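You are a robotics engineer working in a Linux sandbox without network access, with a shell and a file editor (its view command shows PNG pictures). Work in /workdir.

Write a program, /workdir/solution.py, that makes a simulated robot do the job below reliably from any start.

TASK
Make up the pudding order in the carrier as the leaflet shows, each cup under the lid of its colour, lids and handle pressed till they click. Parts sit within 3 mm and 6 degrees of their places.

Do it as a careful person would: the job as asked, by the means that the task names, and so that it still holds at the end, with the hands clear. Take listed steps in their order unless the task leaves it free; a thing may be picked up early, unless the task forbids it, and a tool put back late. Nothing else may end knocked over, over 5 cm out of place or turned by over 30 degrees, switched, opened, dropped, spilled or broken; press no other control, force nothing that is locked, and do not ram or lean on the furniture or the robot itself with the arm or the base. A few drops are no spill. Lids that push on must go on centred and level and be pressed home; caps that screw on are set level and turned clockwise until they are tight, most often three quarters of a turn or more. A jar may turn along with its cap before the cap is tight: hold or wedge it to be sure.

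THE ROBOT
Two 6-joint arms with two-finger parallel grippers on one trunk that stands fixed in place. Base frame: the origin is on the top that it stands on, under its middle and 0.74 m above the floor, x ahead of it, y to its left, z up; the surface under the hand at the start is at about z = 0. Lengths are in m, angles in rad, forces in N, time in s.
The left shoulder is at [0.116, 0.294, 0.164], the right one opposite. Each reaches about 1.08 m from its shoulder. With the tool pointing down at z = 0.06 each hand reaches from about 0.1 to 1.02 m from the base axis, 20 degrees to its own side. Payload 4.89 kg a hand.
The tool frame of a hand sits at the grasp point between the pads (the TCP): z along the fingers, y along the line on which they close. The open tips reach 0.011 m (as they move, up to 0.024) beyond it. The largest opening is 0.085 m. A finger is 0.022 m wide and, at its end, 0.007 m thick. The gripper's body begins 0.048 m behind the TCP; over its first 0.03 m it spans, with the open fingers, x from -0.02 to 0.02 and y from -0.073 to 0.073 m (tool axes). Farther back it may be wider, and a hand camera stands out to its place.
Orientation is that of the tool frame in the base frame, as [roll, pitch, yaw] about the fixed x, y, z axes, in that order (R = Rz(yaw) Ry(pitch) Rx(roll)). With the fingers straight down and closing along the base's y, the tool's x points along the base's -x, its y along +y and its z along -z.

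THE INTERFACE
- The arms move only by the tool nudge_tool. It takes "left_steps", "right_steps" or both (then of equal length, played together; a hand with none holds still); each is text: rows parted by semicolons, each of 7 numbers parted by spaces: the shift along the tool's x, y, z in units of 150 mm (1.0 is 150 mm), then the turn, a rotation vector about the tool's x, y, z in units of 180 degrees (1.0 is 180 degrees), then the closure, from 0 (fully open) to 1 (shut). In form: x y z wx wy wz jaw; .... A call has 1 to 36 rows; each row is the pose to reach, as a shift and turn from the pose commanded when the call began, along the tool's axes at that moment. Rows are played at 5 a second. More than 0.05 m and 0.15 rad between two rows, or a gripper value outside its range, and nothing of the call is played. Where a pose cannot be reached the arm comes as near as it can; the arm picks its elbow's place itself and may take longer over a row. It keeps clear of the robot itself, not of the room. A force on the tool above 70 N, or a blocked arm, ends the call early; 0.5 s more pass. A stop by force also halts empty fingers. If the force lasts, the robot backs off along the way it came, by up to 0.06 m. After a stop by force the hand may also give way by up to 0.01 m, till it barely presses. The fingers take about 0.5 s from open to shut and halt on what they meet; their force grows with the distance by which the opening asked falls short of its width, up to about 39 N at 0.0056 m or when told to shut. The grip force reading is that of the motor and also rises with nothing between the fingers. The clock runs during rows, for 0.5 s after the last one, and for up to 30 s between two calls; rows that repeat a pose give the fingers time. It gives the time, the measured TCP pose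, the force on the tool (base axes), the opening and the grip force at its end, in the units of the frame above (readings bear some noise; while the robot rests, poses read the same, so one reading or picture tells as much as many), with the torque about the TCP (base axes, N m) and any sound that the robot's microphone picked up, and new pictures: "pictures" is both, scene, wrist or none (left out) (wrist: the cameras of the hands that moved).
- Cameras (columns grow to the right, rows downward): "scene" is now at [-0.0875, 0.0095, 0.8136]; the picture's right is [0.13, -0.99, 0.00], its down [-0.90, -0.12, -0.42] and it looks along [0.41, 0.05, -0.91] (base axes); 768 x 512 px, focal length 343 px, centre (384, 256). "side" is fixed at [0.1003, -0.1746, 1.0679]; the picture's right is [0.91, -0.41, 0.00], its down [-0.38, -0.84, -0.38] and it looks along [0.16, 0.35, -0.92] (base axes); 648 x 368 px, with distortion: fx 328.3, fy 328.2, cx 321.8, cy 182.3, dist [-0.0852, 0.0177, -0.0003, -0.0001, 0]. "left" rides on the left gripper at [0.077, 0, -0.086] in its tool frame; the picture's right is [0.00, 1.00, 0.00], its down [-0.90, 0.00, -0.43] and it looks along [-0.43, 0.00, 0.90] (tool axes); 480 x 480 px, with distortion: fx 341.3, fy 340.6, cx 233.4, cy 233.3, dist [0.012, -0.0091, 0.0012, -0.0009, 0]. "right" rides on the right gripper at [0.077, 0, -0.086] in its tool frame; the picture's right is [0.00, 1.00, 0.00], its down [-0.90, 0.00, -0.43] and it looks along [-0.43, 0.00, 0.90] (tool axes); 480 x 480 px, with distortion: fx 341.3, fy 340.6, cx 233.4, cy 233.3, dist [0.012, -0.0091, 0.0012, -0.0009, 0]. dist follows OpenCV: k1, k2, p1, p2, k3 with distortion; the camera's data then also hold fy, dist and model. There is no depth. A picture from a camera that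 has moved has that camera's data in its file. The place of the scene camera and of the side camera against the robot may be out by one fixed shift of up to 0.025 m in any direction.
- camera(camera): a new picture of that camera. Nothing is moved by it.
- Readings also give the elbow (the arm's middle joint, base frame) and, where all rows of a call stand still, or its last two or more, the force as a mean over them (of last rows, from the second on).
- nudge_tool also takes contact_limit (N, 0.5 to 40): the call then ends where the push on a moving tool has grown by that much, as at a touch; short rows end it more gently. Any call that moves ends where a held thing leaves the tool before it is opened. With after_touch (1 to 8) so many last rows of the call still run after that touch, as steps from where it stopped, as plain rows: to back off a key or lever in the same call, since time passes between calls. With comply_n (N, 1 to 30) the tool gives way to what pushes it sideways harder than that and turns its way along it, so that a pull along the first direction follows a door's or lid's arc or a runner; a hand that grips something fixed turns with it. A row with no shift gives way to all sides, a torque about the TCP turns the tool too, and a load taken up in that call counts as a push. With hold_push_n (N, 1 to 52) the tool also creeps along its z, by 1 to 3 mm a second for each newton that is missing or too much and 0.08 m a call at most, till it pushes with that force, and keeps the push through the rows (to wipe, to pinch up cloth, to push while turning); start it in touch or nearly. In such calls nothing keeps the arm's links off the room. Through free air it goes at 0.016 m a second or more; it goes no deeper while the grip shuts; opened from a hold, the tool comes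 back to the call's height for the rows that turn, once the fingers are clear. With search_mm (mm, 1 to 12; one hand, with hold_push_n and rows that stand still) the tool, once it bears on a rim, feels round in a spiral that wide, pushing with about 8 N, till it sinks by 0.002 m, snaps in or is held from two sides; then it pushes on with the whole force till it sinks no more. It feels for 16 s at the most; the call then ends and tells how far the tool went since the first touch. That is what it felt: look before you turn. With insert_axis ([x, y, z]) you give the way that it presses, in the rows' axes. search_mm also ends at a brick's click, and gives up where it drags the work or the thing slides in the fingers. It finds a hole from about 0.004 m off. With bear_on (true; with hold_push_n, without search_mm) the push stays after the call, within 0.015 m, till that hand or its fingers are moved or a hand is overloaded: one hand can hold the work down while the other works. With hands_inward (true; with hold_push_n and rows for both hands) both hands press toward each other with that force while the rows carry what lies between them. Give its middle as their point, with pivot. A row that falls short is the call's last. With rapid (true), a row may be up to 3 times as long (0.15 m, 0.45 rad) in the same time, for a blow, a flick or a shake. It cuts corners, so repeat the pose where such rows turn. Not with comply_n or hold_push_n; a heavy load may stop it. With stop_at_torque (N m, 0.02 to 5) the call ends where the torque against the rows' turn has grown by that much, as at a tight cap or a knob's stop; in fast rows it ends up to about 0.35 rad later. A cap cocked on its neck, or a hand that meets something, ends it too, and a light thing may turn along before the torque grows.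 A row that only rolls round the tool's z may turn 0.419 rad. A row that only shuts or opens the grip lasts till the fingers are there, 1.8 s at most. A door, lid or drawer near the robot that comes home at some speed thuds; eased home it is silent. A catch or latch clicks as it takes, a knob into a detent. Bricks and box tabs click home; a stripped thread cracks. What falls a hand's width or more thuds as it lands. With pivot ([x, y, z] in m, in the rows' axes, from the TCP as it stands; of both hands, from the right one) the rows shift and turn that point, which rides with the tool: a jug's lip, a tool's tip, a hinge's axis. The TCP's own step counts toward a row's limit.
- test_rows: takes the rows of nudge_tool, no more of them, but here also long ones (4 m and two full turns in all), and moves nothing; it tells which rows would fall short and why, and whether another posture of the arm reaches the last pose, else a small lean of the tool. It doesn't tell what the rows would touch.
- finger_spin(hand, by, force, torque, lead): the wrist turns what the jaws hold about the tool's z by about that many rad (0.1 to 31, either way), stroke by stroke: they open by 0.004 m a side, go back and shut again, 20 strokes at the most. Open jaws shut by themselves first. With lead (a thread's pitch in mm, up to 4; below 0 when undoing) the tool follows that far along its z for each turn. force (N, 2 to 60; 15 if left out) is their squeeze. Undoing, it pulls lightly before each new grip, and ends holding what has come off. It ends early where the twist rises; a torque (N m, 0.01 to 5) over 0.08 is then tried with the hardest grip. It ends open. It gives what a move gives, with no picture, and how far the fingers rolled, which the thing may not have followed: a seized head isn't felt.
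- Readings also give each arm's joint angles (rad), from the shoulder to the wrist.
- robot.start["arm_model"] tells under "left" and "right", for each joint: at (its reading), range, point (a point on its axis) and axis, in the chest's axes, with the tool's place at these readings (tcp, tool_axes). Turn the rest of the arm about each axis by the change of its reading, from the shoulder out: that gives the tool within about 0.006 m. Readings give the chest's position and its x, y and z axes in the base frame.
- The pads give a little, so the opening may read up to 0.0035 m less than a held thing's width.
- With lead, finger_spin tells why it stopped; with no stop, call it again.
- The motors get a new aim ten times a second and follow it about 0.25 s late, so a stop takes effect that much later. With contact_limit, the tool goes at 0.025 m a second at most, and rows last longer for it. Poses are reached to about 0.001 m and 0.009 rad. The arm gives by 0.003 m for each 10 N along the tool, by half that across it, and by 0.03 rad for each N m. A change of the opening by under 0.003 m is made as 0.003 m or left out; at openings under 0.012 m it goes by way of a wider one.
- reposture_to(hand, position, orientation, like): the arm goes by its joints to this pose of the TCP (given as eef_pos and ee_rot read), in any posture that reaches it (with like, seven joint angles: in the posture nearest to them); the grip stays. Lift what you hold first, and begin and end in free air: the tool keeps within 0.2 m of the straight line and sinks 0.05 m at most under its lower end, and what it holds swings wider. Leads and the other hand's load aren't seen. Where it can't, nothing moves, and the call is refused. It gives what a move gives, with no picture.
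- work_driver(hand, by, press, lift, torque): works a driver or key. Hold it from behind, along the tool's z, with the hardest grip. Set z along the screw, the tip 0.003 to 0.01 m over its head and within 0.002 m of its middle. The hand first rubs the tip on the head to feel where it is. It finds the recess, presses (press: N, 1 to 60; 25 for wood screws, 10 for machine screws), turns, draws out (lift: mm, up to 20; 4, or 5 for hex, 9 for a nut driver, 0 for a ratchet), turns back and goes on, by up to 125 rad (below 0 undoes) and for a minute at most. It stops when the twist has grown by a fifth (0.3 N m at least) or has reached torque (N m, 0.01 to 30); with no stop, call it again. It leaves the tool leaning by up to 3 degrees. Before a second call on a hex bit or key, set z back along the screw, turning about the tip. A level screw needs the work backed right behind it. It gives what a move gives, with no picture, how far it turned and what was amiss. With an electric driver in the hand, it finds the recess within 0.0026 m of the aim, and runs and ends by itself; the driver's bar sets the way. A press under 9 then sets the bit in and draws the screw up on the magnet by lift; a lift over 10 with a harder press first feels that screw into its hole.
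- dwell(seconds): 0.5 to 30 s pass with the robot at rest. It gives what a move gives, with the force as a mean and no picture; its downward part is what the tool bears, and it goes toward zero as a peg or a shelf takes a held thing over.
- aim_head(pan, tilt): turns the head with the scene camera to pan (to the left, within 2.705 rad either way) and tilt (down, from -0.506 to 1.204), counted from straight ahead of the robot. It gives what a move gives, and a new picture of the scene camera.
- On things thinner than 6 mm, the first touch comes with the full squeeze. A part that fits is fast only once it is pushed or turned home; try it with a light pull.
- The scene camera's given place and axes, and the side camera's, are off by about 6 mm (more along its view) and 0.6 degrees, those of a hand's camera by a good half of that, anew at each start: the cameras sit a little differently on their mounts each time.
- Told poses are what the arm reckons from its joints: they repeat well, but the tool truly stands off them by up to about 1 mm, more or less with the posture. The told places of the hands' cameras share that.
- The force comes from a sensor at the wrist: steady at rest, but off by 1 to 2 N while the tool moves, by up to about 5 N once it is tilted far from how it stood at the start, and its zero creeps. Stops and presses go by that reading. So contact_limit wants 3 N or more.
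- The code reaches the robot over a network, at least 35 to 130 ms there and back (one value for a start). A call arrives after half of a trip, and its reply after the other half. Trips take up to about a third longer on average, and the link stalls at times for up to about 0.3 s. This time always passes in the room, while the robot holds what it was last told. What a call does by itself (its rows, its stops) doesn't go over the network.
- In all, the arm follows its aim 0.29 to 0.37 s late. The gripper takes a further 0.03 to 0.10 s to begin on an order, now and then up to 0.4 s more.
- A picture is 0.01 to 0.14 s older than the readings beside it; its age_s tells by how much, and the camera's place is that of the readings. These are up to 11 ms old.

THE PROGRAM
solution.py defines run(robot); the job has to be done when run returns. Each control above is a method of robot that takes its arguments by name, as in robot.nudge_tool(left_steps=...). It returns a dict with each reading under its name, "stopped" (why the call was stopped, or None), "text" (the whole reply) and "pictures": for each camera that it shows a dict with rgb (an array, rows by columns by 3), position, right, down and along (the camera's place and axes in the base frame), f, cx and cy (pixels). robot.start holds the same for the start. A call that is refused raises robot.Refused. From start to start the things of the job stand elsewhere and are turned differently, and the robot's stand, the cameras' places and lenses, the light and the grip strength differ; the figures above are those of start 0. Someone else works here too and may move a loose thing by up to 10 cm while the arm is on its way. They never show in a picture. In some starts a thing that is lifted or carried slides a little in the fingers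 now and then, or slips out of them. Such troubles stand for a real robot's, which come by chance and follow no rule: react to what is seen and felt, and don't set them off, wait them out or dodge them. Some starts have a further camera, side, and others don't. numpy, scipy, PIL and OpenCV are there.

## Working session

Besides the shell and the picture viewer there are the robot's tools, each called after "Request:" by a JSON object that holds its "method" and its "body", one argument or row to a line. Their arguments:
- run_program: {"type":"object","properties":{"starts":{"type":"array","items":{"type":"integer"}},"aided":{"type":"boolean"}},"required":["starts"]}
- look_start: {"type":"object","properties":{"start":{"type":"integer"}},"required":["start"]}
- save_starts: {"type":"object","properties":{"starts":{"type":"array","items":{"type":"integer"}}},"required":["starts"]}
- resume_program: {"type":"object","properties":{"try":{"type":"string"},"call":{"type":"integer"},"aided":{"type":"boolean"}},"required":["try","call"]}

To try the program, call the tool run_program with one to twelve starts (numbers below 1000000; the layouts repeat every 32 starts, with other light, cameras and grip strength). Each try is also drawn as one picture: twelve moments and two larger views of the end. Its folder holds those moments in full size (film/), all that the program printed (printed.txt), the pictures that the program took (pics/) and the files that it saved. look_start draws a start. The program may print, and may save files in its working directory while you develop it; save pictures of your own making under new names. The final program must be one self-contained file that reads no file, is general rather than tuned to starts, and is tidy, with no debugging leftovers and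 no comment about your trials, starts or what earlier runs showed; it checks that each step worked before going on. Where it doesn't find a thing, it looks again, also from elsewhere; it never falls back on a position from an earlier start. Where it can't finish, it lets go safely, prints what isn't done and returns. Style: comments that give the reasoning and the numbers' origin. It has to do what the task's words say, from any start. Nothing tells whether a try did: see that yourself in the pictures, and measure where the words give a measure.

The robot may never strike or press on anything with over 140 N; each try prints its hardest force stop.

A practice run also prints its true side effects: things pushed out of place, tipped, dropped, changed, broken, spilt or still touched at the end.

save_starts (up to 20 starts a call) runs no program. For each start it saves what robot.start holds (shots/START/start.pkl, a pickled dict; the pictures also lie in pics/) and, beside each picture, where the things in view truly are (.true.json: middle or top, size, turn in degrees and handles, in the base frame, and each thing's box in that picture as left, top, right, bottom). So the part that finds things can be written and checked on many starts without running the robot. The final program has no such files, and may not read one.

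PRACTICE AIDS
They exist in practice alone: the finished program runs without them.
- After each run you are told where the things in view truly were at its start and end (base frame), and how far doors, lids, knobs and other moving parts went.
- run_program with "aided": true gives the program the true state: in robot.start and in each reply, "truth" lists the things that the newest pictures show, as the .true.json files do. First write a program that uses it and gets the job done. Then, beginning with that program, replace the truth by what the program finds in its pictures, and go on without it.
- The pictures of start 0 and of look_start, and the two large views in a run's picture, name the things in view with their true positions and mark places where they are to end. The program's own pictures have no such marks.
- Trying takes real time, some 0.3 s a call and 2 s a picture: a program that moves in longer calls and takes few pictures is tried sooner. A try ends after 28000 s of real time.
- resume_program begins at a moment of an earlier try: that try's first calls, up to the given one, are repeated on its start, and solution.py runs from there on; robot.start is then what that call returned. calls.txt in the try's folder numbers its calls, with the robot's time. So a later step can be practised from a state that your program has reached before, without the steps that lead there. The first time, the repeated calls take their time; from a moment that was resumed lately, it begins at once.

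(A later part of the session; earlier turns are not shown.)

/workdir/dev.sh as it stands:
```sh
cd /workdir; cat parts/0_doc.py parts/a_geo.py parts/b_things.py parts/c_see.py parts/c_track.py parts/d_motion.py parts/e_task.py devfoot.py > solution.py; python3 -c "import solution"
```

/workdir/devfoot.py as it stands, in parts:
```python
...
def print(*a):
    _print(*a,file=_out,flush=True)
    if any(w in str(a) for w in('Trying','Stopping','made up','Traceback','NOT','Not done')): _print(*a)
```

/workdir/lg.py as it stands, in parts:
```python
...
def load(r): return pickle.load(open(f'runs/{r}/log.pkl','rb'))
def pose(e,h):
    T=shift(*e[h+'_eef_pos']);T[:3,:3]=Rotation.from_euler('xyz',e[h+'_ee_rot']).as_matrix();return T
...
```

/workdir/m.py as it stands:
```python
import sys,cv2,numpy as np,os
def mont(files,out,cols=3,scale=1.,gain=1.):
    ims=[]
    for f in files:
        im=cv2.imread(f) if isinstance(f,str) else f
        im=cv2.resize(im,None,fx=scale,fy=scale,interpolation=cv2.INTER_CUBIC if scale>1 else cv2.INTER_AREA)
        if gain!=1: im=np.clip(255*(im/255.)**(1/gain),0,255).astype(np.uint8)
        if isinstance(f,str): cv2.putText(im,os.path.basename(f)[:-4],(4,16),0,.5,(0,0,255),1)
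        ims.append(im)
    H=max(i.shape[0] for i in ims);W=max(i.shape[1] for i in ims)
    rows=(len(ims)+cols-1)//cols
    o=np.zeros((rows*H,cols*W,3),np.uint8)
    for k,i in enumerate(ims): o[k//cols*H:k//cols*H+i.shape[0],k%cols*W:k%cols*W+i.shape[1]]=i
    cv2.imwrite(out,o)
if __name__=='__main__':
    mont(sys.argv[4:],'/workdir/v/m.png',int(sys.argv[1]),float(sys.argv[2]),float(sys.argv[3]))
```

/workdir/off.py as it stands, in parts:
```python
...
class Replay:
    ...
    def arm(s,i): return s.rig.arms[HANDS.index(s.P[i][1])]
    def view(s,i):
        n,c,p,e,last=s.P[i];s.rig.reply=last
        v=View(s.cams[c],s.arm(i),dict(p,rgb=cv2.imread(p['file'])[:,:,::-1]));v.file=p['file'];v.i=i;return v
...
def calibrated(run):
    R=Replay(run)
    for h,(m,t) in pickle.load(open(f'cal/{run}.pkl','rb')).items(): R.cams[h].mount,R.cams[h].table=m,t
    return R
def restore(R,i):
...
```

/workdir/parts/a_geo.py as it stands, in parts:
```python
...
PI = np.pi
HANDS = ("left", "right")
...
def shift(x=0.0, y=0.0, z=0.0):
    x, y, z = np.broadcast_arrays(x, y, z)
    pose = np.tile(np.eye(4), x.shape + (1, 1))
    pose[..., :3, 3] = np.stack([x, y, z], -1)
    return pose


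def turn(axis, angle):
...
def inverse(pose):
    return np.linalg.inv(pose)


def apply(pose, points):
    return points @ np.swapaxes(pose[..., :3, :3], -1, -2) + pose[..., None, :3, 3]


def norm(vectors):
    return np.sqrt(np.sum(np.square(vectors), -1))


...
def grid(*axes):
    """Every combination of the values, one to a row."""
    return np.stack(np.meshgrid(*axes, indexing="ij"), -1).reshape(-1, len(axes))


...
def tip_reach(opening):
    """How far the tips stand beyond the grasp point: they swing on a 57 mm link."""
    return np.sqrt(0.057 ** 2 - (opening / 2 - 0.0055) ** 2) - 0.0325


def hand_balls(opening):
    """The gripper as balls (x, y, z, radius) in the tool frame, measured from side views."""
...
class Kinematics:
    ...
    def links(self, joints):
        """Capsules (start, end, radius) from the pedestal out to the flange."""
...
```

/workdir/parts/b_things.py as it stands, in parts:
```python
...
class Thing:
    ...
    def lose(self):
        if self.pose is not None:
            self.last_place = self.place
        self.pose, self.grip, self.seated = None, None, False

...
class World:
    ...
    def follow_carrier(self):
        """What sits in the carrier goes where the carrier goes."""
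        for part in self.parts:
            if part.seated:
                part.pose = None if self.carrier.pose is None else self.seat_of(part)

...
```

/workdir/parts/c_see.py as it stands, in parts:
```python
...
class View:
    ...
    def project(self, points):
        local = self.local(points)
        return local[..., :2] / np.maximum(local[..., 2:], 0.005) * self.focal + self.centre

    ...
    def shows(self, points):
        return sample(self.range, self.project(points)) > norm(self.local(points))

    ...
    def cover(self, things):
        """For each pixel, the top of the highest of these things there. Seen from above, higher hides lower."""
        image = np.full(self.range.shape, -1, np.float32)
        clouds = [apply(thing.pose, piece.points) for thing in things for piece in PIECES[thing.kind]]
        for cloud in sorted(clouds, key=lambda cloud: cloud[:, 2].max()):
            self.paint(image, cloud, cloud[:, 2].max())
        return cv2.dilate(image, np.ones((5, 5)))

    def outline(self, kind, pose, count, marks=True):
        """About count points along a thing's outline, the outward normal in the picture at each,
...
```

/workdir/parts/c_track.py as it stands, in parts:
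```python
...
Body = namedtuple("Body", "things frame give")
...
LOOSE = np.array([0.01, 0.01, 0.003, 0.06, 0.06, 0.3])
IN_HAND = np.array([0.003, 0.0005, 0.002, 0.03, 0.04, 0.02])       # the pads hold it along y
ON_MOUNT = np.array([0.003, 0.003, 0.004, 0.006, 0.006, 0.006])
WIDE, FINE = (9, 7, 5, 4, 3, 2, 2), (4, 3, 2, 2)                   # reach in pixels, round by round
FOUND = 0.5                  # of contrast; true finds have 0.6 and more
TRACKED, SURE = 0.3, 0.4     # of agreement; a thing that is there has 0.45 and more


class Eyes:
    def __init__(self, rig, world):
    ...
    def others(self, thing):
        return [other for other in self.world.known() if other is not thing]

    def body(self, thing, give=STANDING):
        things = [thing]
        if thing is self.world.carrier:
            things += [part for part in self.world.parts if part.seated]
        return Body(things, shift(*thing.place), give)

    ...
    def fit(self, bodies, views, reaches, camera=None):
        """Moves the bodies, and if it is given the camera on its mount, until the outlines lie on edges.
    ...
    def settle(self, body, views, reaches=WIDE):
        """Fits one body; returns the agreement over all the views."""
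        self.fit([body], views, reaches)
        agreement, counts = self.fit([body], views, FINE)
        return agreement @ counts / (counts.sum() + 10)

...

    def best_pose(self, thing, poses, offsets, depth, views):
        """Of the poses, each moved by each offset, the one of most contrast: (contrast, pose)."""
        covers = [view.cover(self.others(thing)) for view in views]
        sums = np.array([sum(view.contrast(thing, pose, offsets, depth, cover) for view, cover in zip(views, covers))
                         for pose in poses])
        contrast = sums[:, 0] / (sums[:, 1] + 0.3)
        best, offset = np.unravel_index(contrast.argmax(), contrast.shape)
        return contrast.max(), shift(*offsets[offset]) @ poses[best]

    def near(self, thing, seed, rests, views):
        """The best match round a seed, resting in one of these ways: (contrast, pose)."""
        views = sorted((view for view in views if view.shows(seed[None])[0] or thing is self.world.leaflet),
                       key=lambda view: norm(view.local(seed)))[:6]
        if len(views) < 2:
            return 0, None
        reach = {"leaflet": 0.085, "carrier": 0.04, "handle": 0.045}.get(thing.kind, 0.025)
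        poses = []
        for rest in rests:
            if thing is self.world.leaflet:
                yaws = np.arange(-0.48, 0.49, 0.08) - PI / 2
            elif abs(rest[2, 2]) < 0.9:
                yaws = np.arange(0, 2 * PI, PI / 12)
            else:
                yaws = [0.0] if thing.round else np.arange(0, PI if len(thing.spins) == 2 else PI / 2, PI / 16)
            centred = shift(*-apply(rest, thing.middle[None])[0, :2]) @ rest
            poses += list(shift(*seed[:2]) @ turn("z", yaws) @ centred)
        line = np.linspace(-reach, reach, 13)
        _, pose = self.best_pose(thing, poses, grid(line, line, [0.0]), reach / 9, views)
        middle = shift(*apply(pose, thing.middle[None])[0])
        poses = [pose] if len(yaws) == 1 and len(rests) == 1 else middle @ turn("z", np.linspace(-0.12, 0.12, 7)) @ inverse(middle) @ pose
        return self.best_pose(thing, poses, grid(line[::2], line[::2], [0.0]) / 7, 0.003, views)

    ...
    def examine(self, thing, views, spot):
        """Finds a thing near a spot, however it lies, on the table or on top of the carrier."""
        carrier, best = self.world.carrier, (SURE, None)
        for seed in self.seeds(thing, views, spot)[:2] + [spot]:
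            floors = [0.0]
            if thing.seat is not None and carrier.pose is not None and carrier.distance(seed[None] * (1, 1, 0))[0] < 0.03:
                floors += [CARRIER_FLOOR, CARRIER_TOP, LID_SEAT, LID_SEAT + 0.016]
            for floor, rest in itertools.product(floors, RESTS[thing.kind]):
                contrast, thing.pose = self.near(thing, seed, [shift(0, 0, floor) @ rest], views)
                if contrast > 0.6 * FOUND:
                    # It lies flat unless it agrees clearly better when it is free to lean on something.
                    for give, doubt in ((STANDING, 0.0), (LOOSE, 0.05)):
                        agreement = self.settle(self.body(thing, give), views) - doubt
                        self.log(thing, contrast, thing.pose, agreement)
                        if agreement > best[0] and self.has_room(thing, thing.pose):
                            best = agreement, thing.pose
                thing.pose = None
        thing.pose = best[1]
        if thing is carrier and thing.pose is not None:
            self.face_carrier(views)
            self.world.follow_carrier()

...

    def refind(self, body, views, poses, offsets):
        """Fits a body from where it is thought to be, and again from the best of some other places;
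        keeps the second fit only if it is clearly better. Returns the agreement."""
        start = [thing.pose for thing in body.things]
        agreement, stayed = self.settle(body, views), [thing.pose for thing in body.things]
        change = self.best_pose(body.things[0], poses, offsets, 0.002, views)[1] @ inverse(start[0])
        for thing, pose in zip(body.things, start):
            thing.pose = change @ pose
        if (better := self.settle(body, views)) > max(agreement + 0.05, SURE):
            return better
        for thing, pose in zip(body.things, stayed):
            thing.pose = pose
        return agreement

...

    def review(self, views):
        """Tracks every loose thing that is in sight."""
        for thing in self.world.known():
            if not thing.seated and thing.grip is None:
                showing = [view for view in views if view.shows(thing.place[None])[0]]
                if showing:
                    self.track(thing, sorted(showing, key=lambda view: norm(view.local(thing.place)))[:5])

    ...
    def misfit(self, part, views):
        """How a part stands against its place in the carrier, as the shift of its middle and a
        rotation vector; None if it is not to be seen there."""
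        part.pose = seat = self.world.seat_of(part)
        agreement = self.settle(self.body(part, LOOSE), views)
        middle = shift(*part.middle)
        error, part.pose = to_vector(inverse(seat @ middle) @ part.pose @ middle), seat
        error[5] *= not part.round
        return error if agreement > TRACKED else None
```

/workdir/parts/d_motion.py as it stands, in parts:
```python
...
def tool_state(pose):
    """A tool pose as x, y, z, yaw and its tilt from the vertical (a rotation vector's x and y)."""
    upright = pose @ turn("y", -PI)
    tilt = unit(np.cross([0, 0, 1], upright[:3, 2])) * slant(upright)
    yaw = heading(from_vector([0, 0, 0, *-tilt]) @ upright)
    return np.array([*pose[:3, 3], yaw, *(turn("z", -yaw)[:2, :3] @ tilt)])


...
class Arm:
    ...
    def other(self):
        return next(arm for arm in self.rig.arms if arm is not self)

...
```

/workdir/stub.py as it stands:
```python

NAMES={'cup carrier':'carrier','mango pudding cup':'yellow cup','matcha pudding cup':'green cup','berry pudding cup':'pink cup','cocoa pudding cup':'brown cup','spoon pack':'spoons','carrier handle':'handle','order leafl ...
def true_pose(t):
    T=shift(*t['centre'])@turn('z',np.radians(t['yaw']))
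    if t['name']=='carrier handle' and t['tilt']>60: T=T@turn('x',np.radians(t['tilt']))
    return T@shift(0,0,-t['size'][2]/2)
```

View /workdir/v/m1.png

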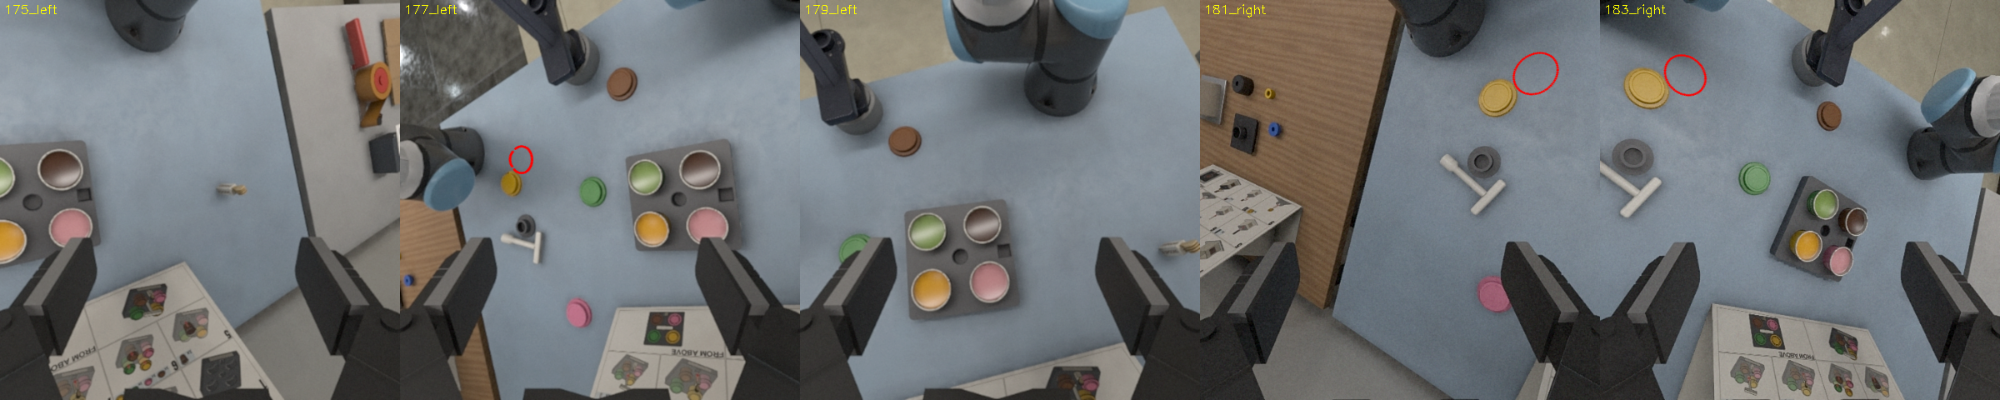

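```bash
cd /workdir && cat > fz.py <<'E'
from lg import *
L=load(sys.argv[1]);h=sys.argv[4]
for e in L[int(sys.argv[2]):int(sys.argv[3])+1]:
    if 'left_eef_pos' in e: print(e['call'][0],e['call'][2],(tool_state(pose(e,h))*[1000,1000,1000,1,1,1]).round(2),'w%.1f'%(e[h+'_gripper_width']*1000),np.array(e.get(h+'_mean force',e[h+'_force'])),e.get('heard') or '',(e.get('stopped') or '')[:30])
    else: print(e['call'][0],'pic',[(t['name'][:9],t['centre'],t['tilt']) for t in e.get('truth',[]) if t['name'] in('cup carrier','carrier handle')])
E
python3 fz.py 013_start84 337 376 left;  python3 fz.py 013_start84 520 552 left
```

```text
337 {} [336.9   41.8  212.4    1.61   0.     0.02] w16.0 [-0.1  0.3 -1. ]  
338 pic [('cup carri', [0.337, 0.042, 0.015], 0), ('carrier h', [0.337, 0.038, 0.151], 2)]
339 {} [337.8   44.3  162.2    1.61   0.01  -0.01] w16.0 [ 0.9  0.2 -0.1]  
340 {} [338.2   43.1  162.2    1.61   0.02  -0.01] w16.0 [ 0.6  0.5 -0.2]  
341 pic [('cup carri', [0.337, 0.042, 0.015], 0), ('carrier h', [0.338, 0.042, 0.1], 1)]
342 {} [336.4   42.1  161.6    1.61  -0.     0.02] w16.0 [ 0.6  0.  -0.7]  
343 {} [337.8   41.6  161.7    1.61   0.     0.02] w16.0 [ 0.5  0.2 -1.7]  
344 {'contact_limit': 4} [337.9   41.4  151.4    1.61   0.     0.02] w16.0 [0.9 0.2 0.9]  stopped in row 6 (left hand): 
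345 {} [338.    41.3  151.4    1.61   0.     0.02] w16.0 [0.11 0.69 5.3 ]  
346 {} [338.1   41.2  151.4    1.61   0.     0.02] w16.0 [-0.77  1.31 10.39]  
347 {} [337.9   42.2  151.5    1.61   0.     0.02] w16.0 [0.8 0.2 0.1]  
348 {} [337.1   41.7  212.4    1.61   0.     0.03] w16.0 [ 0.2  0.4 -1.4]  
349 {} [338.    42.1  212.4    1.61   0.     0.03] w16.0 [-0.1  0.4 -1.1]  
350 {} [337.3   41.6  211.8    1.61   0.     0.03] w16.0 [ 0.7  0.6 -1.4]  
351 pic [('cup carri', [0.337, 0.042, 0.015], 0), ('carrier h', [0.338, 0.038, 0.15], 2)]
352 {} [337.8   41.2  162.3    1.61   0.01  -0.01] w16.0 [ 0.4  0.  -0.4]  
353 {} [336.8   41.1  162.1    1.61   0.01  -0.01] w16.0 [ 0.3 -0.2  0. ]  
354 pic [('cup carri', [0.337, 0.042, 0.015], 0), ('carrier h', [0.337, 0.039, 0.1], 1)]
355 {} [337.7   39.6  161.8    1.6   -0.     0.02] w16.0 [ 0.9  0.5 -0.3]  
356 {'contact_limit': 4} [337.6   39.3  151.7    1.6   -0.     0.02] w16.0 [0.7 0.1 0.3]  stopped in row 7 (left hand): 
357 {} [337.6   39.2  151.7    1.6   -0.     0.02] w16.0 [-0.11  0.81  4.75]  
358 {} [337.7   39.1  151.7    1.6   -0.     0.02] w16.0 [-0.96  1.35  9.87]  
359 {} [337.8   39.   151.7    1.6   -0.     0.02] w16.0 [-1.78  1.93 15.  ]  
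360 {} [337.8   39.1  151.7    1.6   -0.     0.02] w16.0 [0.4 0.9 0.1]  
361 {} [338.1   39.2  212.4    1.6   -0.     0.02] w16.0 [ 0.4  0.1 -1.2]  
362 {} [337.5   41.1  212.2    1.61   0.01   0.02] w16.0 [ 0.   0.4 -0.6]  
363 pic [('cup carri', [0.337, 0.042, 0.015], 0), ('carrier h', [0.338, 0.037, 0.15], 1)]
364 {} [337.5   46.7  162.4    1.61   0.    -0.02] w16.0 [ 0.5  0.4 -0.1]  
365 {} [337.7   45.4  162.3    1.61   0.    -0.01] w16.0 [0.6 0.1 0. ]  
366 pic [('cup carri', [0.337, 0.042, 0.015], 0), ('carrier h', [0.338, 0.044, 0.101], 0)]
367 {} [336.7   44.7  162.     1.61  -0.01   0.02] w16.0 [ 1.  -0.3 -0.3]  
368 {} [337.1   43.7  161.4    1.6   -0.01   0.02] w16.0 [ 1.1  0.6 -0.1]  
369 {'contact_limit': 4} [337.3   43.8  151.5    1.61   0.     0.02] w16.0 [1.  0.8 0.3]  stopped in row 6 (left hand): 
370 {} [337.4   43.8  151.5    1.61   0.     0.02] w16.0 [0.09 1.7  4.86]  
371 {} [337.6   43.8  151.5    1.61   0.     0.02] w16.0 [-0.6   2.44  9.63]  
372 {} [337.8   43.7  151.5    1.61   0.01   0.02] w16.0 [-1.47  3.3  14.81]  
373 {} [337.7   43.7  151.5    1.61   0.     0.02] w16.0 [ 0.7  1.  -0.2]  
374 {} [337.1   44.   212.5    1.61   0.     0.02] w16.0 [ 0.8 -0.1 -0.6]  
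375 {} [337.1   44.   212.4    1.61   0.     0.02] w16.0 [ 1.  -0.1 -0.2]  
376 {} [337.9   41.9  211.3    1.61   0.     0.02] w16.0 [ 0.8  0.5 -0.8]  
520 {} [337.8   41.4  154.6    1.61  -0.     0.02] w16.0 [1.2 0.6 0.4]  
521 {} [337.8   41.5  212.7    1.61  -0.     0.02] w16.0 [ 0.3  0.4 -1.4]  
522 {} [337.9   41.5  212.6    1.61  -0.     0.02] w16.0 [ 0.5  0.  -1.3]  
523 pic [('cup carri', [0.337, 0.042, 0.015], 0), ('carrier h', [0.338, 0.039, 0.148], 2)]
524 {} [337.7   42.5  161.3    1.61   0.01   0.  ] w16.0 [ 0.1  0.6 -0.1]  
525 pic [('cup carri', [0.337, 0.042, 0.015], 0), ('carrier h', [0.338, 0.042, 0.096], 0)]
526 {} [337.9   41.8  162.     1.61   0.     0.02] w16.0 [0.3 1.  0. ]  
527 {'contact_limit': 4} [337.9   41.8  154.8    1.61  -0.     0.02] w16.0 [0.9 0.5 0.2]  stopped in row 6 (left hand): 
528 {} [338.    41.8  154.8    1.61  -0.     0.02] w16.0 [0.34 0.81 5.14]  
529 {} [338.1   41.7  154.8    1.61  -0.     0.02] w16.0 [-0.47  1.54 10.17]  
530 {} [338.3   41.6  154.8    1.61   0.     0.02] w16.0 [-1.28  2.27 15.25]  
531 {} [338.2   41.7  154.8    1.61  -0.     0.02] w16.0 [1.1 0.6 0.6]  
532 {} [337.5   41.6  212.4    1.61  -0.     0.02] w16.0 [ 0.5  0.1 -0.6]  
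533 {} [338.5   41.8  212.1    1.61  -0.     0.02] w16.0 [ 0.7 -0.1 -1. ]  
534 {} [337.7   41.6  211.9    1.61  -0.     0.02] w16.0 [ 0.4 -0.1 -1.4]  
535 pic [('cup carri', [0.337, 0.041, 0.015], 0), ('carrier h', [0.338, 0.04, 0.147], 2)]
536 {} [338.2   37.7  165.5    1.6    0.    -0.01] w16.0 [1.2 0.8 0.2]  
537 pic [('cup carri', [0.337, 0.041, 0.015], 0), ('carrier h', [0.338, 0.038, 0.101], 1)]
538 {} [338.2   37.7  165.5    1.61   0.    -0.01] w16.0 [0.9 0.7 0.1]  
539 {'contact_limit': 4} [337.5   37.6  152.8    1.61   0.    -0.03] w16.0 [ 1.3  0.1 -0.2]  stopped in row 8 (left hand): 
540 {} [337.5   38.2  150.6    1.61   0.    -0.02] w16.0 [0.86 0.25 0.21]  
541 {'contact_limit': 4} [338.    38.2  130.8    1.61   0.01  -0.01] w16.0 [1.4 0.9 0.6]  
542 {} [338.1   38.2  130.6    1.61   0.01  -0.01] w16.0 [0.63 1.53 5.23]  
543 {} [338.2   38.2  130.5    1.61   0.01  -0.01] w16.0 [-0.56  2.42 10.42]  
544 {} [338.3   38.2  130.     1.61   0.01  -0.01] w16.0 [-1.24  2.83 14.59]  
545 {} [338.2   38.1  129.9    1.61   0.01  -0.01] w16.0 [-1.19  3.28 18.2 ]  
546 {} [338.3   38.5  129.     1.61   0.01  -0.01] w16.0 [-3.11  5.29 21.2 ] snap 
547 {} [337.7   38.3  129.1    1.61   0.    -0.01] w16.0 [ 2.6  1.8 -0.4]  
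548 {} [337.8   38.3  129.1    1.61   0.01  -0.  ] w27.6 [ 1.27  0.56 -0.72]  
549 {} [337.7   37.8  211.8    1.61   0.01  -0.01] w27.6 [ 1.1  0.  -1.4]  
550 {} [337.8   37.9  211.8    1.61   0.01   0.  ] w27.6 [ 1.  -0.1 -1. ]  
551 pic [('cup carri', [0.338, 0.038, 0.015], 0), ('carrier h', [0.338, 0.038, 0.064], 0)]
552 {} [438.2  -16.9  223.4   -0.52   0.     0.6 ] w85.2 [ 0.4 -2.2 -0.2]  
```

```bash
cd /workdir && python3 - <<'E'
import pickle,numpy as np
np.set_printoptions(precision=1,suppress=True,linewidth=200)
H=pickle.load(open('held.pkl','rb'));G={}
for h in H:
    if h['run']>'012' and h['cam']==h['hand']: G.setdefault((h['name'].split()[-1],h['across']),[]).append(np.r_[h['x'][:3]*1000,np.degrees(h['x'][3:])])
for k,x in G.items(): x=np.array(x);print(k,len(x),np.median(x,0),np.percentile(abs(x),(50,90),axis=0).ravel())
last=None
for h in H:
    if h['run']>'012' and h['name']=='handle' and not h['across'] and (h['run'],h['nominal'][0,3])!=last: last=(h['run'],h['nominal'][0,3]);print(h['run'],h['call'],h['x'][:3]*1000,np.degrees(h['x'][3:]))
E
```

```text
('cup', False) 156 [ 0.2  0.   0.3 -0.  -0.1] [0.5 0.1 0.5 0.3 0.3 1.5 0.4 1.  0.8 0.9]
('lid', False) 164 [ 0.2 -0.1  0.1 -0.   0. ] [0.6 0.2 0.4 0.2 0.2 1.5 0.5 0.9 0.7 0.7]
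('spoons', False) 46 [-0.   0.   0.3  0.1  0. ] [0.5 0.  0.4 0.4 0.4 1.  0.3 2.6 1.8 1.2]
('handle', True) 45 [ 0.3  0.   0.2  0.  -0. ] [0.6 0.2 0.4 0.2 0.1 1.7 0.6 2.3 2.  0.4]
('handle', False) 53 [ 0.4 -0.   0.3  0.1  0.2] [0.6 0.  0.9 0.3 0.3 1.8 0.5 2.5 1.4 0.8]
012_start67 299 [-0.8  0.   0.6] [ 0.4 -0.4]
012_start68 287 [0.7 0.  1.3] [ 0.1 -0.1]
013_start64 341 [-0.6  0.2  2.5] [-0.2  0.3]
013_start65 307 [-0.8 -0.2  0.2] [0.2 0.3]
013_start71 343 [-0.8 -0.4 -0.3] [ 0.2 -0.1]
013_start73 382 [1.2 0.6 0.3] [0.4 0.4]
013_start76 322 [-0.4  0.1  0.6] [-0.2  0.1]
013_start77 311 [0.7 0.  0.5] [ 0.  -0.4]
013_start78 359 [-0.3 -0.   1.8] [-0.1  0.1]
013_start79 411 [-0.3  0.4  2.5] [-0.2  0. ]
013_start84 323 [ 1.1  0.6 -1.1] [-0.6  0.5]
013_start94 401 [-0.3  0.5 -0.1] [-0.1 -0.1]
```

```bash
cd /workdir && python3 lg.py 013_start84 434 443 | cut -c1-170; cat > gap.py <<'E'
from off import *
from lg import pose
R=Replay(sys.argv[1]);e=next(e for e in R.L if e['call'][0]==int(sys.argv[2]));R.rig.reply=e
def parts(a):
    out=[]
    for k,(s,t,r) in enumerate(a.kinematics.links(a.joints)): out+=[(f'link{k}',p,r) for p in np.linspace(s,t,30)]
    b=hand_balls(a.width);out+=[(f'ball{k}',p,r) for k,(p,r) in enumerate(zip(apply(a.pose,b[:,:3]),b[:,3]))]
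    return out
A,B=map(parts,R.rig.arms);d={}
for n,p,r in A:
    for m,q,s in B: d[n,m]=min(d.get((n,m),9),norm(p-q)-r-s)
print([(k,round(v*1000)) for k,v in sorted(d.items(),key=lambda kv:kv[1])[:8]])
E
python3 gap.py 013_start84 441; python3 gap.py 012_start67 298
```

```text
434 nudge_ t756 l [ 0.244  0.821  0.42   1.455  0.004 -0.004] w85 r [ 0.265  0.244  0.027 -0.284  0.006 -0.039] w31 
435 nudge_ t758 l [ 0.244  0.821  0.42   1.455  0.004 -0.004] w85 r [ 0.265  0.244  0.027 -0.284  0.006 -0.039] w14 
436 nudge_ t760 l [ 0.244  0.821  0.42   1.455  0.004 -0.004] w85 r [ 0.263  0.245  0.104 -0.285  0.004 -0.039] w14 
437 nudge_ t761 l [ 0.244  0.821  0.42   1.455  0.004 -0.004] w85 r [ 0.261  0.245  0.103 -0.284  0.006 -0.039] w14 
439 nudge_ t766 l [ 0.244  0.821  0.42   1.455  0.004 -0.004] w85 r [ 0.288 -0.165  0.17  -1.054 -0.008  1.568] w14 
440 nudge_ t774 l [ 0.276 -0.121  0.436  0.554 -0.009  0.005] w33 r [ 0.288 -0.165  0.17  -1.054 -0.008  1.568] w14 
441 nudge_ t776 l [ 0.28  -0.143  0.433  0.538 -0.007  0.012] w33 r [ 0.288 -0.165  0.17  -1.053 -0.007  1.569] w14 
443 nudge_ t783 l [0.448 0.629 0.421 0.802 0.004 0.001] w33 r [ 0.288 -0.165  0.17  -1.051 -0.007  1.569] w14 
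[(('ball40', 'link4'), 50), (('ball40', 'link3'), 58), (('ball41', 'link4'), 74), (('ball41', 'link3'), 88), (('link8', 'link4'), 89), (('ball39', 'link4'), 90), (('ball38', 'link4'), 92), (('link8', 'link3'), 106)]
[(('link4', 'ball43'), 8), (('link4', 'ball42'), 13), (('link4', 'ball39'), 19), (('link3', 'ball43'), 20), (('link4', 'ball38'), 20), (('link4', 'link8'), 20), (('link3', 'ball42'), 25), (('link3', 'ball39'), 33)]
```

```bash
cd /workdir && cp -r parts old/parts_c4a && python3 - <<'E'
p='parts/c_track.py';s=open(p).read()
s=s.replace('''IN_HAND = np.array([0.003, 0.0005, 0.002, 0.03, 0.04, 0.02])       # the pads hold it along y
''','''IN_HAND = np.array([0.003, 0.001, 0.002, 0.03, 0.04, 0.004])       # the pads hold it along y and about z
''')
s=s.replace('''TRACKED, SURE = 0.3, 0.4     # of agreement; a thing that is there has 0.45 and more
''','''TRACKED, SURE = 0.3, 0.4     # of agreement; a thing that is there has 0.45 and more
CHANCE = 0.25                # the agreement that a wrong outline finds among other edges
MARGIN = 4
''')
s=s.replace('''        """Fits one body; returns the agreement over all the views."""''','''        """Fits one body. Returns the agreement over all the views, and the support: how many
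        more points lie on edges than would by chance."""''')
s=s.replace("return agreement @ counts / (counts.sum() + 10)","return agreement @ counts / (counts.sum() + 10), (agreement - CHANCE) @ counts")
a=s.index('    def best_pose(');b=s.index('    def near(')
s=s[:a]+'''    def matches(self, thing, poses, offsets, depth, views):
        """The poses, each moved by the offset that suits it best, as (contrast, pose), best first."""
        covers = [view.cover(self.others(thing)) for view in views]
        sums = np.array([sum(view.contrast(thing, pose, offsets, depth, cover) for view, cover in zip(views, covers))
                         for pose in poses])
        contrast = sums[:, 0] / (sums[:, 1] + 0.3)
        return [(contrast[index].max(), shift(*offsets[contrast[index].argmax()]) @ poses[index])
                for index in np.argsort(-contrast.max(1))]

'''+s[b:]
s=s.replace("_, pose = self.best_pose(thing, poses, grid(line, line, [0.0]), reach / 9, views)","_, pose = self.matches(thing, poses, grid(line, line, [0.0]), reach / 9, views)[0]")
s=s.replace("return self.best_pose(thing, poses, grid(line[::2], line[::2], [0.0]) / 7, 0.003, views)","return self.matches(thing, poses, grid(line[::2], line[::2], [0.0]) / 7, 0.003, views)[0]")
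a=s.index('    def refind(');b=s.index('    def review(')
s=s[:a]+'''    def refind(self, body, views, poses, offsets, count=1):
        """Fits a body from where it is thought to be, and again from the best of some other places.
        These need the more support the farther off they are. Returns the agreement, and whether
        one of them has won."""
        first, start = body.things[0], [thing.pose for thing in body.things]
        ends = np.array([(0, 0, 0), 2 * first.middle])
        rivals = [pose for _, pose in self.matches(first, poses, offsets, 0.002, views)[:count]]
        fits = []
        for rival in [start[0], *rivals]:
            for thing, pose in zip(body.things, start):
                thing.pose = rival @ inverse(start[0]) @ pose
            agreement, support = self.settle(body, views)
            if fits:
                support -= MARGIN * (1 + norm(apply(first.pose, ends) - apply(start[0], ends)).max() / 0.02)
            fits.append((support, agreement, [thing.pose for thing in body.things]))
        best = max(fits, key=lambda fit: fit[0])
        self.fits = fits
        for thing, pose in zip(body.things, best[2]):
            thing.pose = pose
        return best[1], best is not fits[0]

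    def follow_grip(self, arm, views):
        """A held part may have slid or swung between the pads. Each fit sets out from the grip as
        it was taken, or as it was after a clear slide, so that errors do not add up."""
        part, tool, grip = arm.load, arm.pose, arm.firm_grip
        part.pose = tool @ grip
        pads = tool @ shift(0, 0, tip_reach(arm.width) - 0.008)
        across = abs(grip[0, 2]) > 0.7           # held by its stem, it can roll, droop and slide lengthwise
        swing, roll = grid(np.arange(-8, 9) * 0.1, (0, -0.25, 0.25)).T if across else (np.arange(-4, 5) * 0.1, 0)
        poses = pads @ turn("y", swing) @ turn("x", roll) @ inverse(pads) @ part.pose
        offsets = grid(np.arange(-20, 21) if across else np.arange(-5, 6), [0], np.arange(-1, 7)) * 0.002
        agreement, slid = self.refind(Body([part], pads, IN_HAND), views, poses, offsets @ tool[:3, :3].T, 4)
        if not (slid or part.colour):
            # Little shows of the thin, pale parts, so the way they were taken tells their turn better.
            part.pose = tool @ grip
            if len(views) > 1:
                self.settle(Body([part], pads, IN_HAND * (1, 2, 1, 0.05, 0.05, 0.5)), views[:1])
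        part.grip = inverse(tool) @ part.pose
        if slid:
            arm.firm_grip = part.grip
        return agreement

    def track(self, thing, views):
        """Brings a thing's place up to date, or gives it up as lost."""
        line = np.arange(-0.016, 0.017, 0.002)
        yaws = [0.0] if thing.round else np.arange(-8, 8) * PI / 16 if thing.kind == "spoons" else (-0.08, 0.0, 0.08)
        middle = shift(*thing.place)
        poses = middle @ turn("z", yaws) @ inverse(middle) @ thing.pose
        agreement, _ = self.refind(self.body(thing), views, poses, grid(line, line, [0.0]))
        if agreement < TRACKED:
            thing.lose()
        self.world.follow_carrier()
        return agreement

'''+s[b:]
s=s.replace("agreement = self.settle(self.body(part, LOOSE), views)","agreement, _ = self.settle(self.body(part, LOOSE), views)")
s=s.replace("agreement = self.settle(self.body(thing, give), views) - doubt","agreement = self.settle(self.body(thing, give), views)[0] - doubt")
open(p,'w').write(s)
E
cat > t16.py <<'E'
# in-hand estimator on the held set: from the true grip, and from grips that it has slid away from
from off import *
H=pickle.load(open('held.pkl','rb'));part=int(sys.argv[1]);kinds=sys.argv[2].split(',');step=int(sys.argv[3])
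for a in sys.argv[4:]: exec(a)
runs=sorted({h['run'] for h in H})[part::2];out=[];R=None
for k,h in enumerate(H):
    kind=h['name'].split()[-1]
    if h['run'] not in runs or kind not in kinds or (kind in('cup','lid') and k%step) or abs(h['x'][3])>1: continue
    if R is None or R.run!=h['run']: R=calibrated(h['run'])
    rng=np.random.default_rng(k);views=[]
    if h['cam']!=h['hand']:
        if not h['across'] and norm(R.arm(h['i']).pose[:3,3]*0)>9: continue
        j=[o['i'] for o in H if o['run']==h['run'] and o['cam']==o['hand']==h['hand'] and o['name']==h['name'] and abs(o['i']-h['i'])==1 and R.P[o['i']][4]['time']==R.P[h['i']][4]['time']]
        views=[R.view(j[-1])] if j else []
    views=[restore(R,h['i'])]+views;arm=R.rig.arms[HANDS.index(h['hand'])];th=arm.load
    if h['cam']!=h['hand'] and (len(views)<2 or norm(arm.pose[:3,3]-arm.other.pose[:3,3])>.2): continue
    if h['cam']==h['hand'] and h['across'] and arm.pose[2,2]>-.5: continue
    pad=shift(0,0,tip_reach(arm.width)-.008);ends=np.array([(0,0,0),2*th.middle])
    real=norm(h['x'][:3])>.0035 or norm(h['x'][3:])>.07
    for mode in ('real',) if real else ('still','slid'):
        g=h['nominal']
        if mode=='slid':
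            x=[rng.uniform(-1,1)*(.03 if h['across'] and rng.random()<.5 else .006),0,rng.uniform(0,.008)];sw=rng.uniform(-1,1)*(.7 if h['across'] else .25)*(rng.random()<.6)
            g=inverse(pad@shift(*x)@turn('y',sw)@inverse(pad))@h['true']
        arm.firm_grip=g;t0=time.time();a=R.eyes.follow_grip(arm,views)
        e=lambda G:(apply(G,ends)-apply(h['true'],ends))*1000
        out.append(dict(run=h['run'],i=h['i'],kind=kind+' across'*h['across']+' joint'*(len(views)>1),mode=mode,before=e(g),after=e(th.grip),jump=arm.firm_grip is not g,a=a,fits=[f[0] for f in R.eyes.fits],t=time.time()-t0))
pickle.dump(out,open(f'v/h{part}.pkl','wb'))
E
cat > t16s.py <<'E'
import pickle,numpy as np,sys
np.set_printoptions(precision=1,suppress=True,linewidth=200,floatmode='fixed')
o=pickle.load(open('v/h0.pkl','rb'))+pickle.load(open('v/h1.pkl','rb'));G={}
for r in o: G.setdefault((r['kind'],r['mode']),[]).append(r)
for k in sorted(G):
    g=G[k];e=np.array([np.linalg.norm(r['after'],axis=1).max() for r in g]);b=np.array([np.linalg.norm(r['before'],axis=1).max() for r in g]);x=np.array([abs(r['after'][0]) for r in g])
    print(*k,len(g),'jumps',sum(r['jump'] for r in g),'before',np.percentile(b,(50,90)),'after',np.percentile(e,(50,90,100)),'foot p90',np.percentile(x,90,axis=0),'>4:',(e>4).sum(),'worse:',((e>4)&(e>b+1)).sum(),'t%.1f'%np.mean([r['t'] for r in g]),[f"{r['run'][9:]}:{r['i']}" for r,v,w in zip(g,e,b) if v>4 and v>w+1][:6])
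E
cat > t16.sh <<'E'
export OMP_NUM_THREADS=1; python3 t16.py 0 "$@" & python3 t16.py 1 "$@"; wait; python3 t16s.py
E
time sh t16.sh cup,lid,spoons,handle 3
```

```text
cup real 1 jumps 0 before [5.8 5.8] after [4.9 4.9 4.9] foot p90 [0.3 4.6 1.7] >4: 1 worse: 0 t0.1 []
cup slid 96 jumps 72 before [ 6.0 10.8] after [1.4 3.5 9.6] foot p90 [1.7 1.3 1.8] >4: 6 worse: 2 t0.1 ['60:24', '94:46']
cup still 96 jumps 5 before [1.0 1.7] after [1.2 2.0 4.6] foot p90 [1.4 1.1 0.8] >4: 1 worse: 0 t0.1 []
handle real 2 jumps 0 before [8.1 8.2] after [8.1 8.2 8.2] foot p90 [0.5 0.4 8.2] >4: 2 worse: 0 t0.1 []
handle slid 84 jumps 46 before [ 8.4 24.6] after [ 5.9 17.2 29.5] foot p90 [16.8  0.7  6.3] >4: 56 worse: 6 t0.1 ['54:81', '62:81', '68:76', '76:84', '84:92', '84:137']
handle still 84 jumps 0 before [1.6 3.2] after [1.6 3.2 4.8] foot p90 [2.5 1.4 2.2] >4: 5 worse: 0 t0.1 []
handle across real 1 jumps 1 before [54.2 54.2] after [0.9 0.9 0.9] foot p90 [0.3 0.3 0.8] >4: 0 worse: 0 t0.3 []
handle across slid 25 jumps 22 before [11.0 28.1] after [ 7.5 13.4 47.9] foot p90 [ 5.9  1.0 12.5] >4: 14 worse: 5 t0.3 ['39:76', '79:116', '94:110', '38:81', '84:112']
handle across still 25 jumps 1 before [1.1 2.1] after [ 1.1  2.5 16.7] foot p90 [1.1 0.6 2.2] >4: 1 worse: 1 t0.3 ['64:93']
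handle across joint real 2 jumps 2 before [55.6 55.6] after [6.3 7.9 8.3] foot p90 [2.9 1.8 6.4] >4: 2 worse: 0 t0.6 []
handle across joint slid 26 jumps 24 before [19.0 39.2] after [ 3.7  8.9 26.1] foot p90 [4.1 0.3 8.8] >4: 13 worse: 1 t0.6 ['84:84']
handle across joint still 26 jumps 0 before [1.1 2.6] after [1.0 2.2 3.3] foot p90 [0.7 0.9 1.1] >4: 0 worse: 0 t0.6 []
handle joint slid 23 jumps 10 before [ 9.8 23.0] after [ 6.4 19.9 39.8] foot p90 [19.3  0.3  6.3] >4: 12 worse: 1 t0.1 ['60:76']
handle joint still 23 jumps 0 before [1.3 2.6] after [1.2 2.2 3.3] foot p90 [1.6 0.8 1.2] >4: 0 worse: 0 t0.1 []
lid slid 97 jumps 70 before [5.8 9.2] after [1.7 4.9 9.2] foot p90 [2.3 0.7 3.4] >4: 12 worse: 3 t0.1 ['64:65', '64:83', '78:63']
lid still 97 jumps 2 before [0.9 1.5] after [1.1 1.5 3.2] foot p90 [1.0 0.8 1.1] >4: 0 worse: 0 t0.1 []
spoons slid 79 jumps 59 before [ 8.1 17.6] after [ 5.7 10.5 28.0] foot p90 [4.6 1.2 7.7] >4: 58 worse: 13 t0.1 ['37:70', '37:72', '73:67', '73:69', '73:70', '73:71']
spoons still 79 jumps 12 before [1.3 3.1] after [ 1.3  8.8 12.7] foot p90 [2.6 1.5 8.0] >4: 12 worse: 12 t0.1 ['32:72', '73:64', '73:65', '73:66', '73:67', '73:68']
real	1m7.202s
user	2m2.937s
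sys	0m2.780s
```

```bash
cd /workdir && sed -i "s/out.append(dict(run=h\['run'\],i=h\['i'\],/out.append(dict(run=h['run'],i=h['i'],start=g,got=th.grip,true=h['true'],hand=h['hand'],/" t16.py && cat > t16v.py <<'E'
from off import *
o=pickle.load(open('v/h0.pkl','rb'))+pickle.load(open('v/h1.pkl','rb'))
g=[r for r in o if r['kind']==sys.argv[1] and r['mode']==sys.argv[2] and norm(r['after']).max()>4];rng=np.random.default_rng(0);g=[g[i] for i in sorted(rng.permutation(len(g))[:12])];ims=[]
for r in g:
    R=calibrated(r['run']);v=restore(R,r['i']);arm=R.rig.arms[HANDS.index(r['hand'])];th=arm.load
    im=cv2.imread(v.file);im=cv2.resize(np.uint8(255*(im/255.)**.7),None,fx=1.5,fy=1.5)
    for G,c in((r['start'],(255,0,0)),(r['true'],(0,255,0)),(r['got'],(0,0,255))):
        p,n,k=v.outline(th.kind,arm.pose@G,160)
        for u in v.project(p[v.shows(p)]): cv2.circle(im,tuple(np.int32(((u+.5)*1.5-.5)*16)),14,c,-1,cv2.LINE_AA,4)
    ims.append(im[90:690,200:520]);print(r['run'],r['i'],r['before'].round(0).ravel(),r['after'].round(0).ravel(),np.round(r['fits']))
while len(ims)%6: ims.append(0*ims[0])
cv2.imwrite('v/m.png',np.vstack([np.hstack(ims[i:i+6]) for i in range(0,len(ims),6)]))
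E
sh t16.sh spoons,handle 3 >/dev/null; python3 t16v.py "handle across" slid; cp v/m.png v/m1.png;python3 t16v.py spoons still
```

```text
011_start32 76 [-12.   0.  -1. -12.   0.  -1.] [-12.   0.  -1. -12.   0.  -1.] [ 3. -3. -8. -6. -7.]
011_start39 76 [ 5.  0. -5.  5.  0. -5.] [ 1.  0. 13. -0.  0. -1.] [-7. 10.  5. 13. 16.]
013_start64 93 [ -2.   0. -14.  -2.   0.   1.] [ -2.   0. -14.  -2.   0.   1.] [ -0. -10. -10. -10.  -9.]
013_start73 94 [-23.   0.  -4. -23.   0. -11.] [ 1. -0. -5.  1.  2. -0.] [-2. -2. -5.  7. -5.]
013_start79 116 [ 2.  0. -2.  2.  0. -2.] [ 4. -0. -9.  0. -1.  2.] [27. 31. 23. 22. 31.]
013_start94 110 [-5.  0. -2. -5.  0. -1.] [  1.   1. -10.   0.   1.   1.] [-5.  4. 20.  4.  3.]
011_start38 81 [ 4.  0. -6.  4.  0. -6.] [-7. -0.  3. -4.  0. 13.] [ -9.  -1.  -7.  -5. -14.]
011_start62 76 [17.  0. -5. 17.  0. -5.] [  0.  -0. -11.  -0.  -0.   1.] [-13.  21.  24.  19.   8.]
012_start68 70 [  4.   0.  17.  12.   0. -27.] [ -3.   0.  -0.  -2.   0. -10.] [ -9. -12.  -9.  -2. -10.]
013_start71 88 [  4.   0. -13.   1.   0.  15.] [ -2.  -0. -10.  -3.  -0.   8.] [-13.  -4.   9.  14.   6.]
013_start76 78 [26.  0. -7. 26.  0. -7.] [-3. -2.  4. -2. -2. -9.] [ -9.  -4.  -2. -14.  -4.]
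013_start84 112 [ 5.  0. -4.  5.  0. -2.] [-1. -0. -7. -2. -0.  6.] [-8. 15. 15. 15. 13.]
011_start32 72 [ 0. -0. -1. -0.  0. -1.] [-2.  0. 12. -8.  0. 10.] [20.  4. 17. 20. -7.]
013_start73 64 [ 0. -1. -0.  1. -1. -0.] [-4. -1. 12.  4. -1. 12.] [12. 20. 14. 23. 22.]
013_start73 65 [ 2. -1. -3.  0.  0. -3.] [-2. -1.  8. -5. -0.  8.] [19. 24. 31. 14. 29.]
013_start73 66 [ 2. -1. -3.  0.  0. -3.] [-3. -1.  9. -4. -0.  9.] [23. 26. 31. 31. 28.]
013_start73 67 [-2. -0. -3.  1.  0. -3.] [-3. -1.  9.  9. -0.  9.] [23. 30. 21. 30. 29.]
013_start73 68 [-2. -1. -3.  1.  0. -3.] [-3. -1.  9. -8. -0.  9.] [20. 24. 31. 31. 26.]
013_start73 69 [-1. -2. -2.  1.  0. -2.] [-2. -2.  9.  8.  0. 10.] [22. 33. 32. 30. 25.]
013_start73 70 [-4. -0. -2.  1.  0. -2.] [-4. -1. 10.  2. -0. 10.] [19. 20. 34. 33. 25.]
013_start73 71 [-2. -1. -2.  2.  0. -2.] [-2. -1.  8.  3.  0.  8.] [21. 20. 34. 31. 16.]
013_start73 72 [-3. -2. -3.  1.  0. -3.] [-3. -2.  7.  2.  0.  7.] [20. 29. 35. 32. 25.]
013_start73 73 [-4.  0. -2.  1. -0. -2.] [-3. -1.  8.  2. -0.  8.] [24. 29. 34. 31. 18.]
013_start76 74 [ 1. -0.  0.  1.  0.  0.] [-1. -0.  4. -2.  0.  4.] [21. 28. 23. 20.  8.]
```

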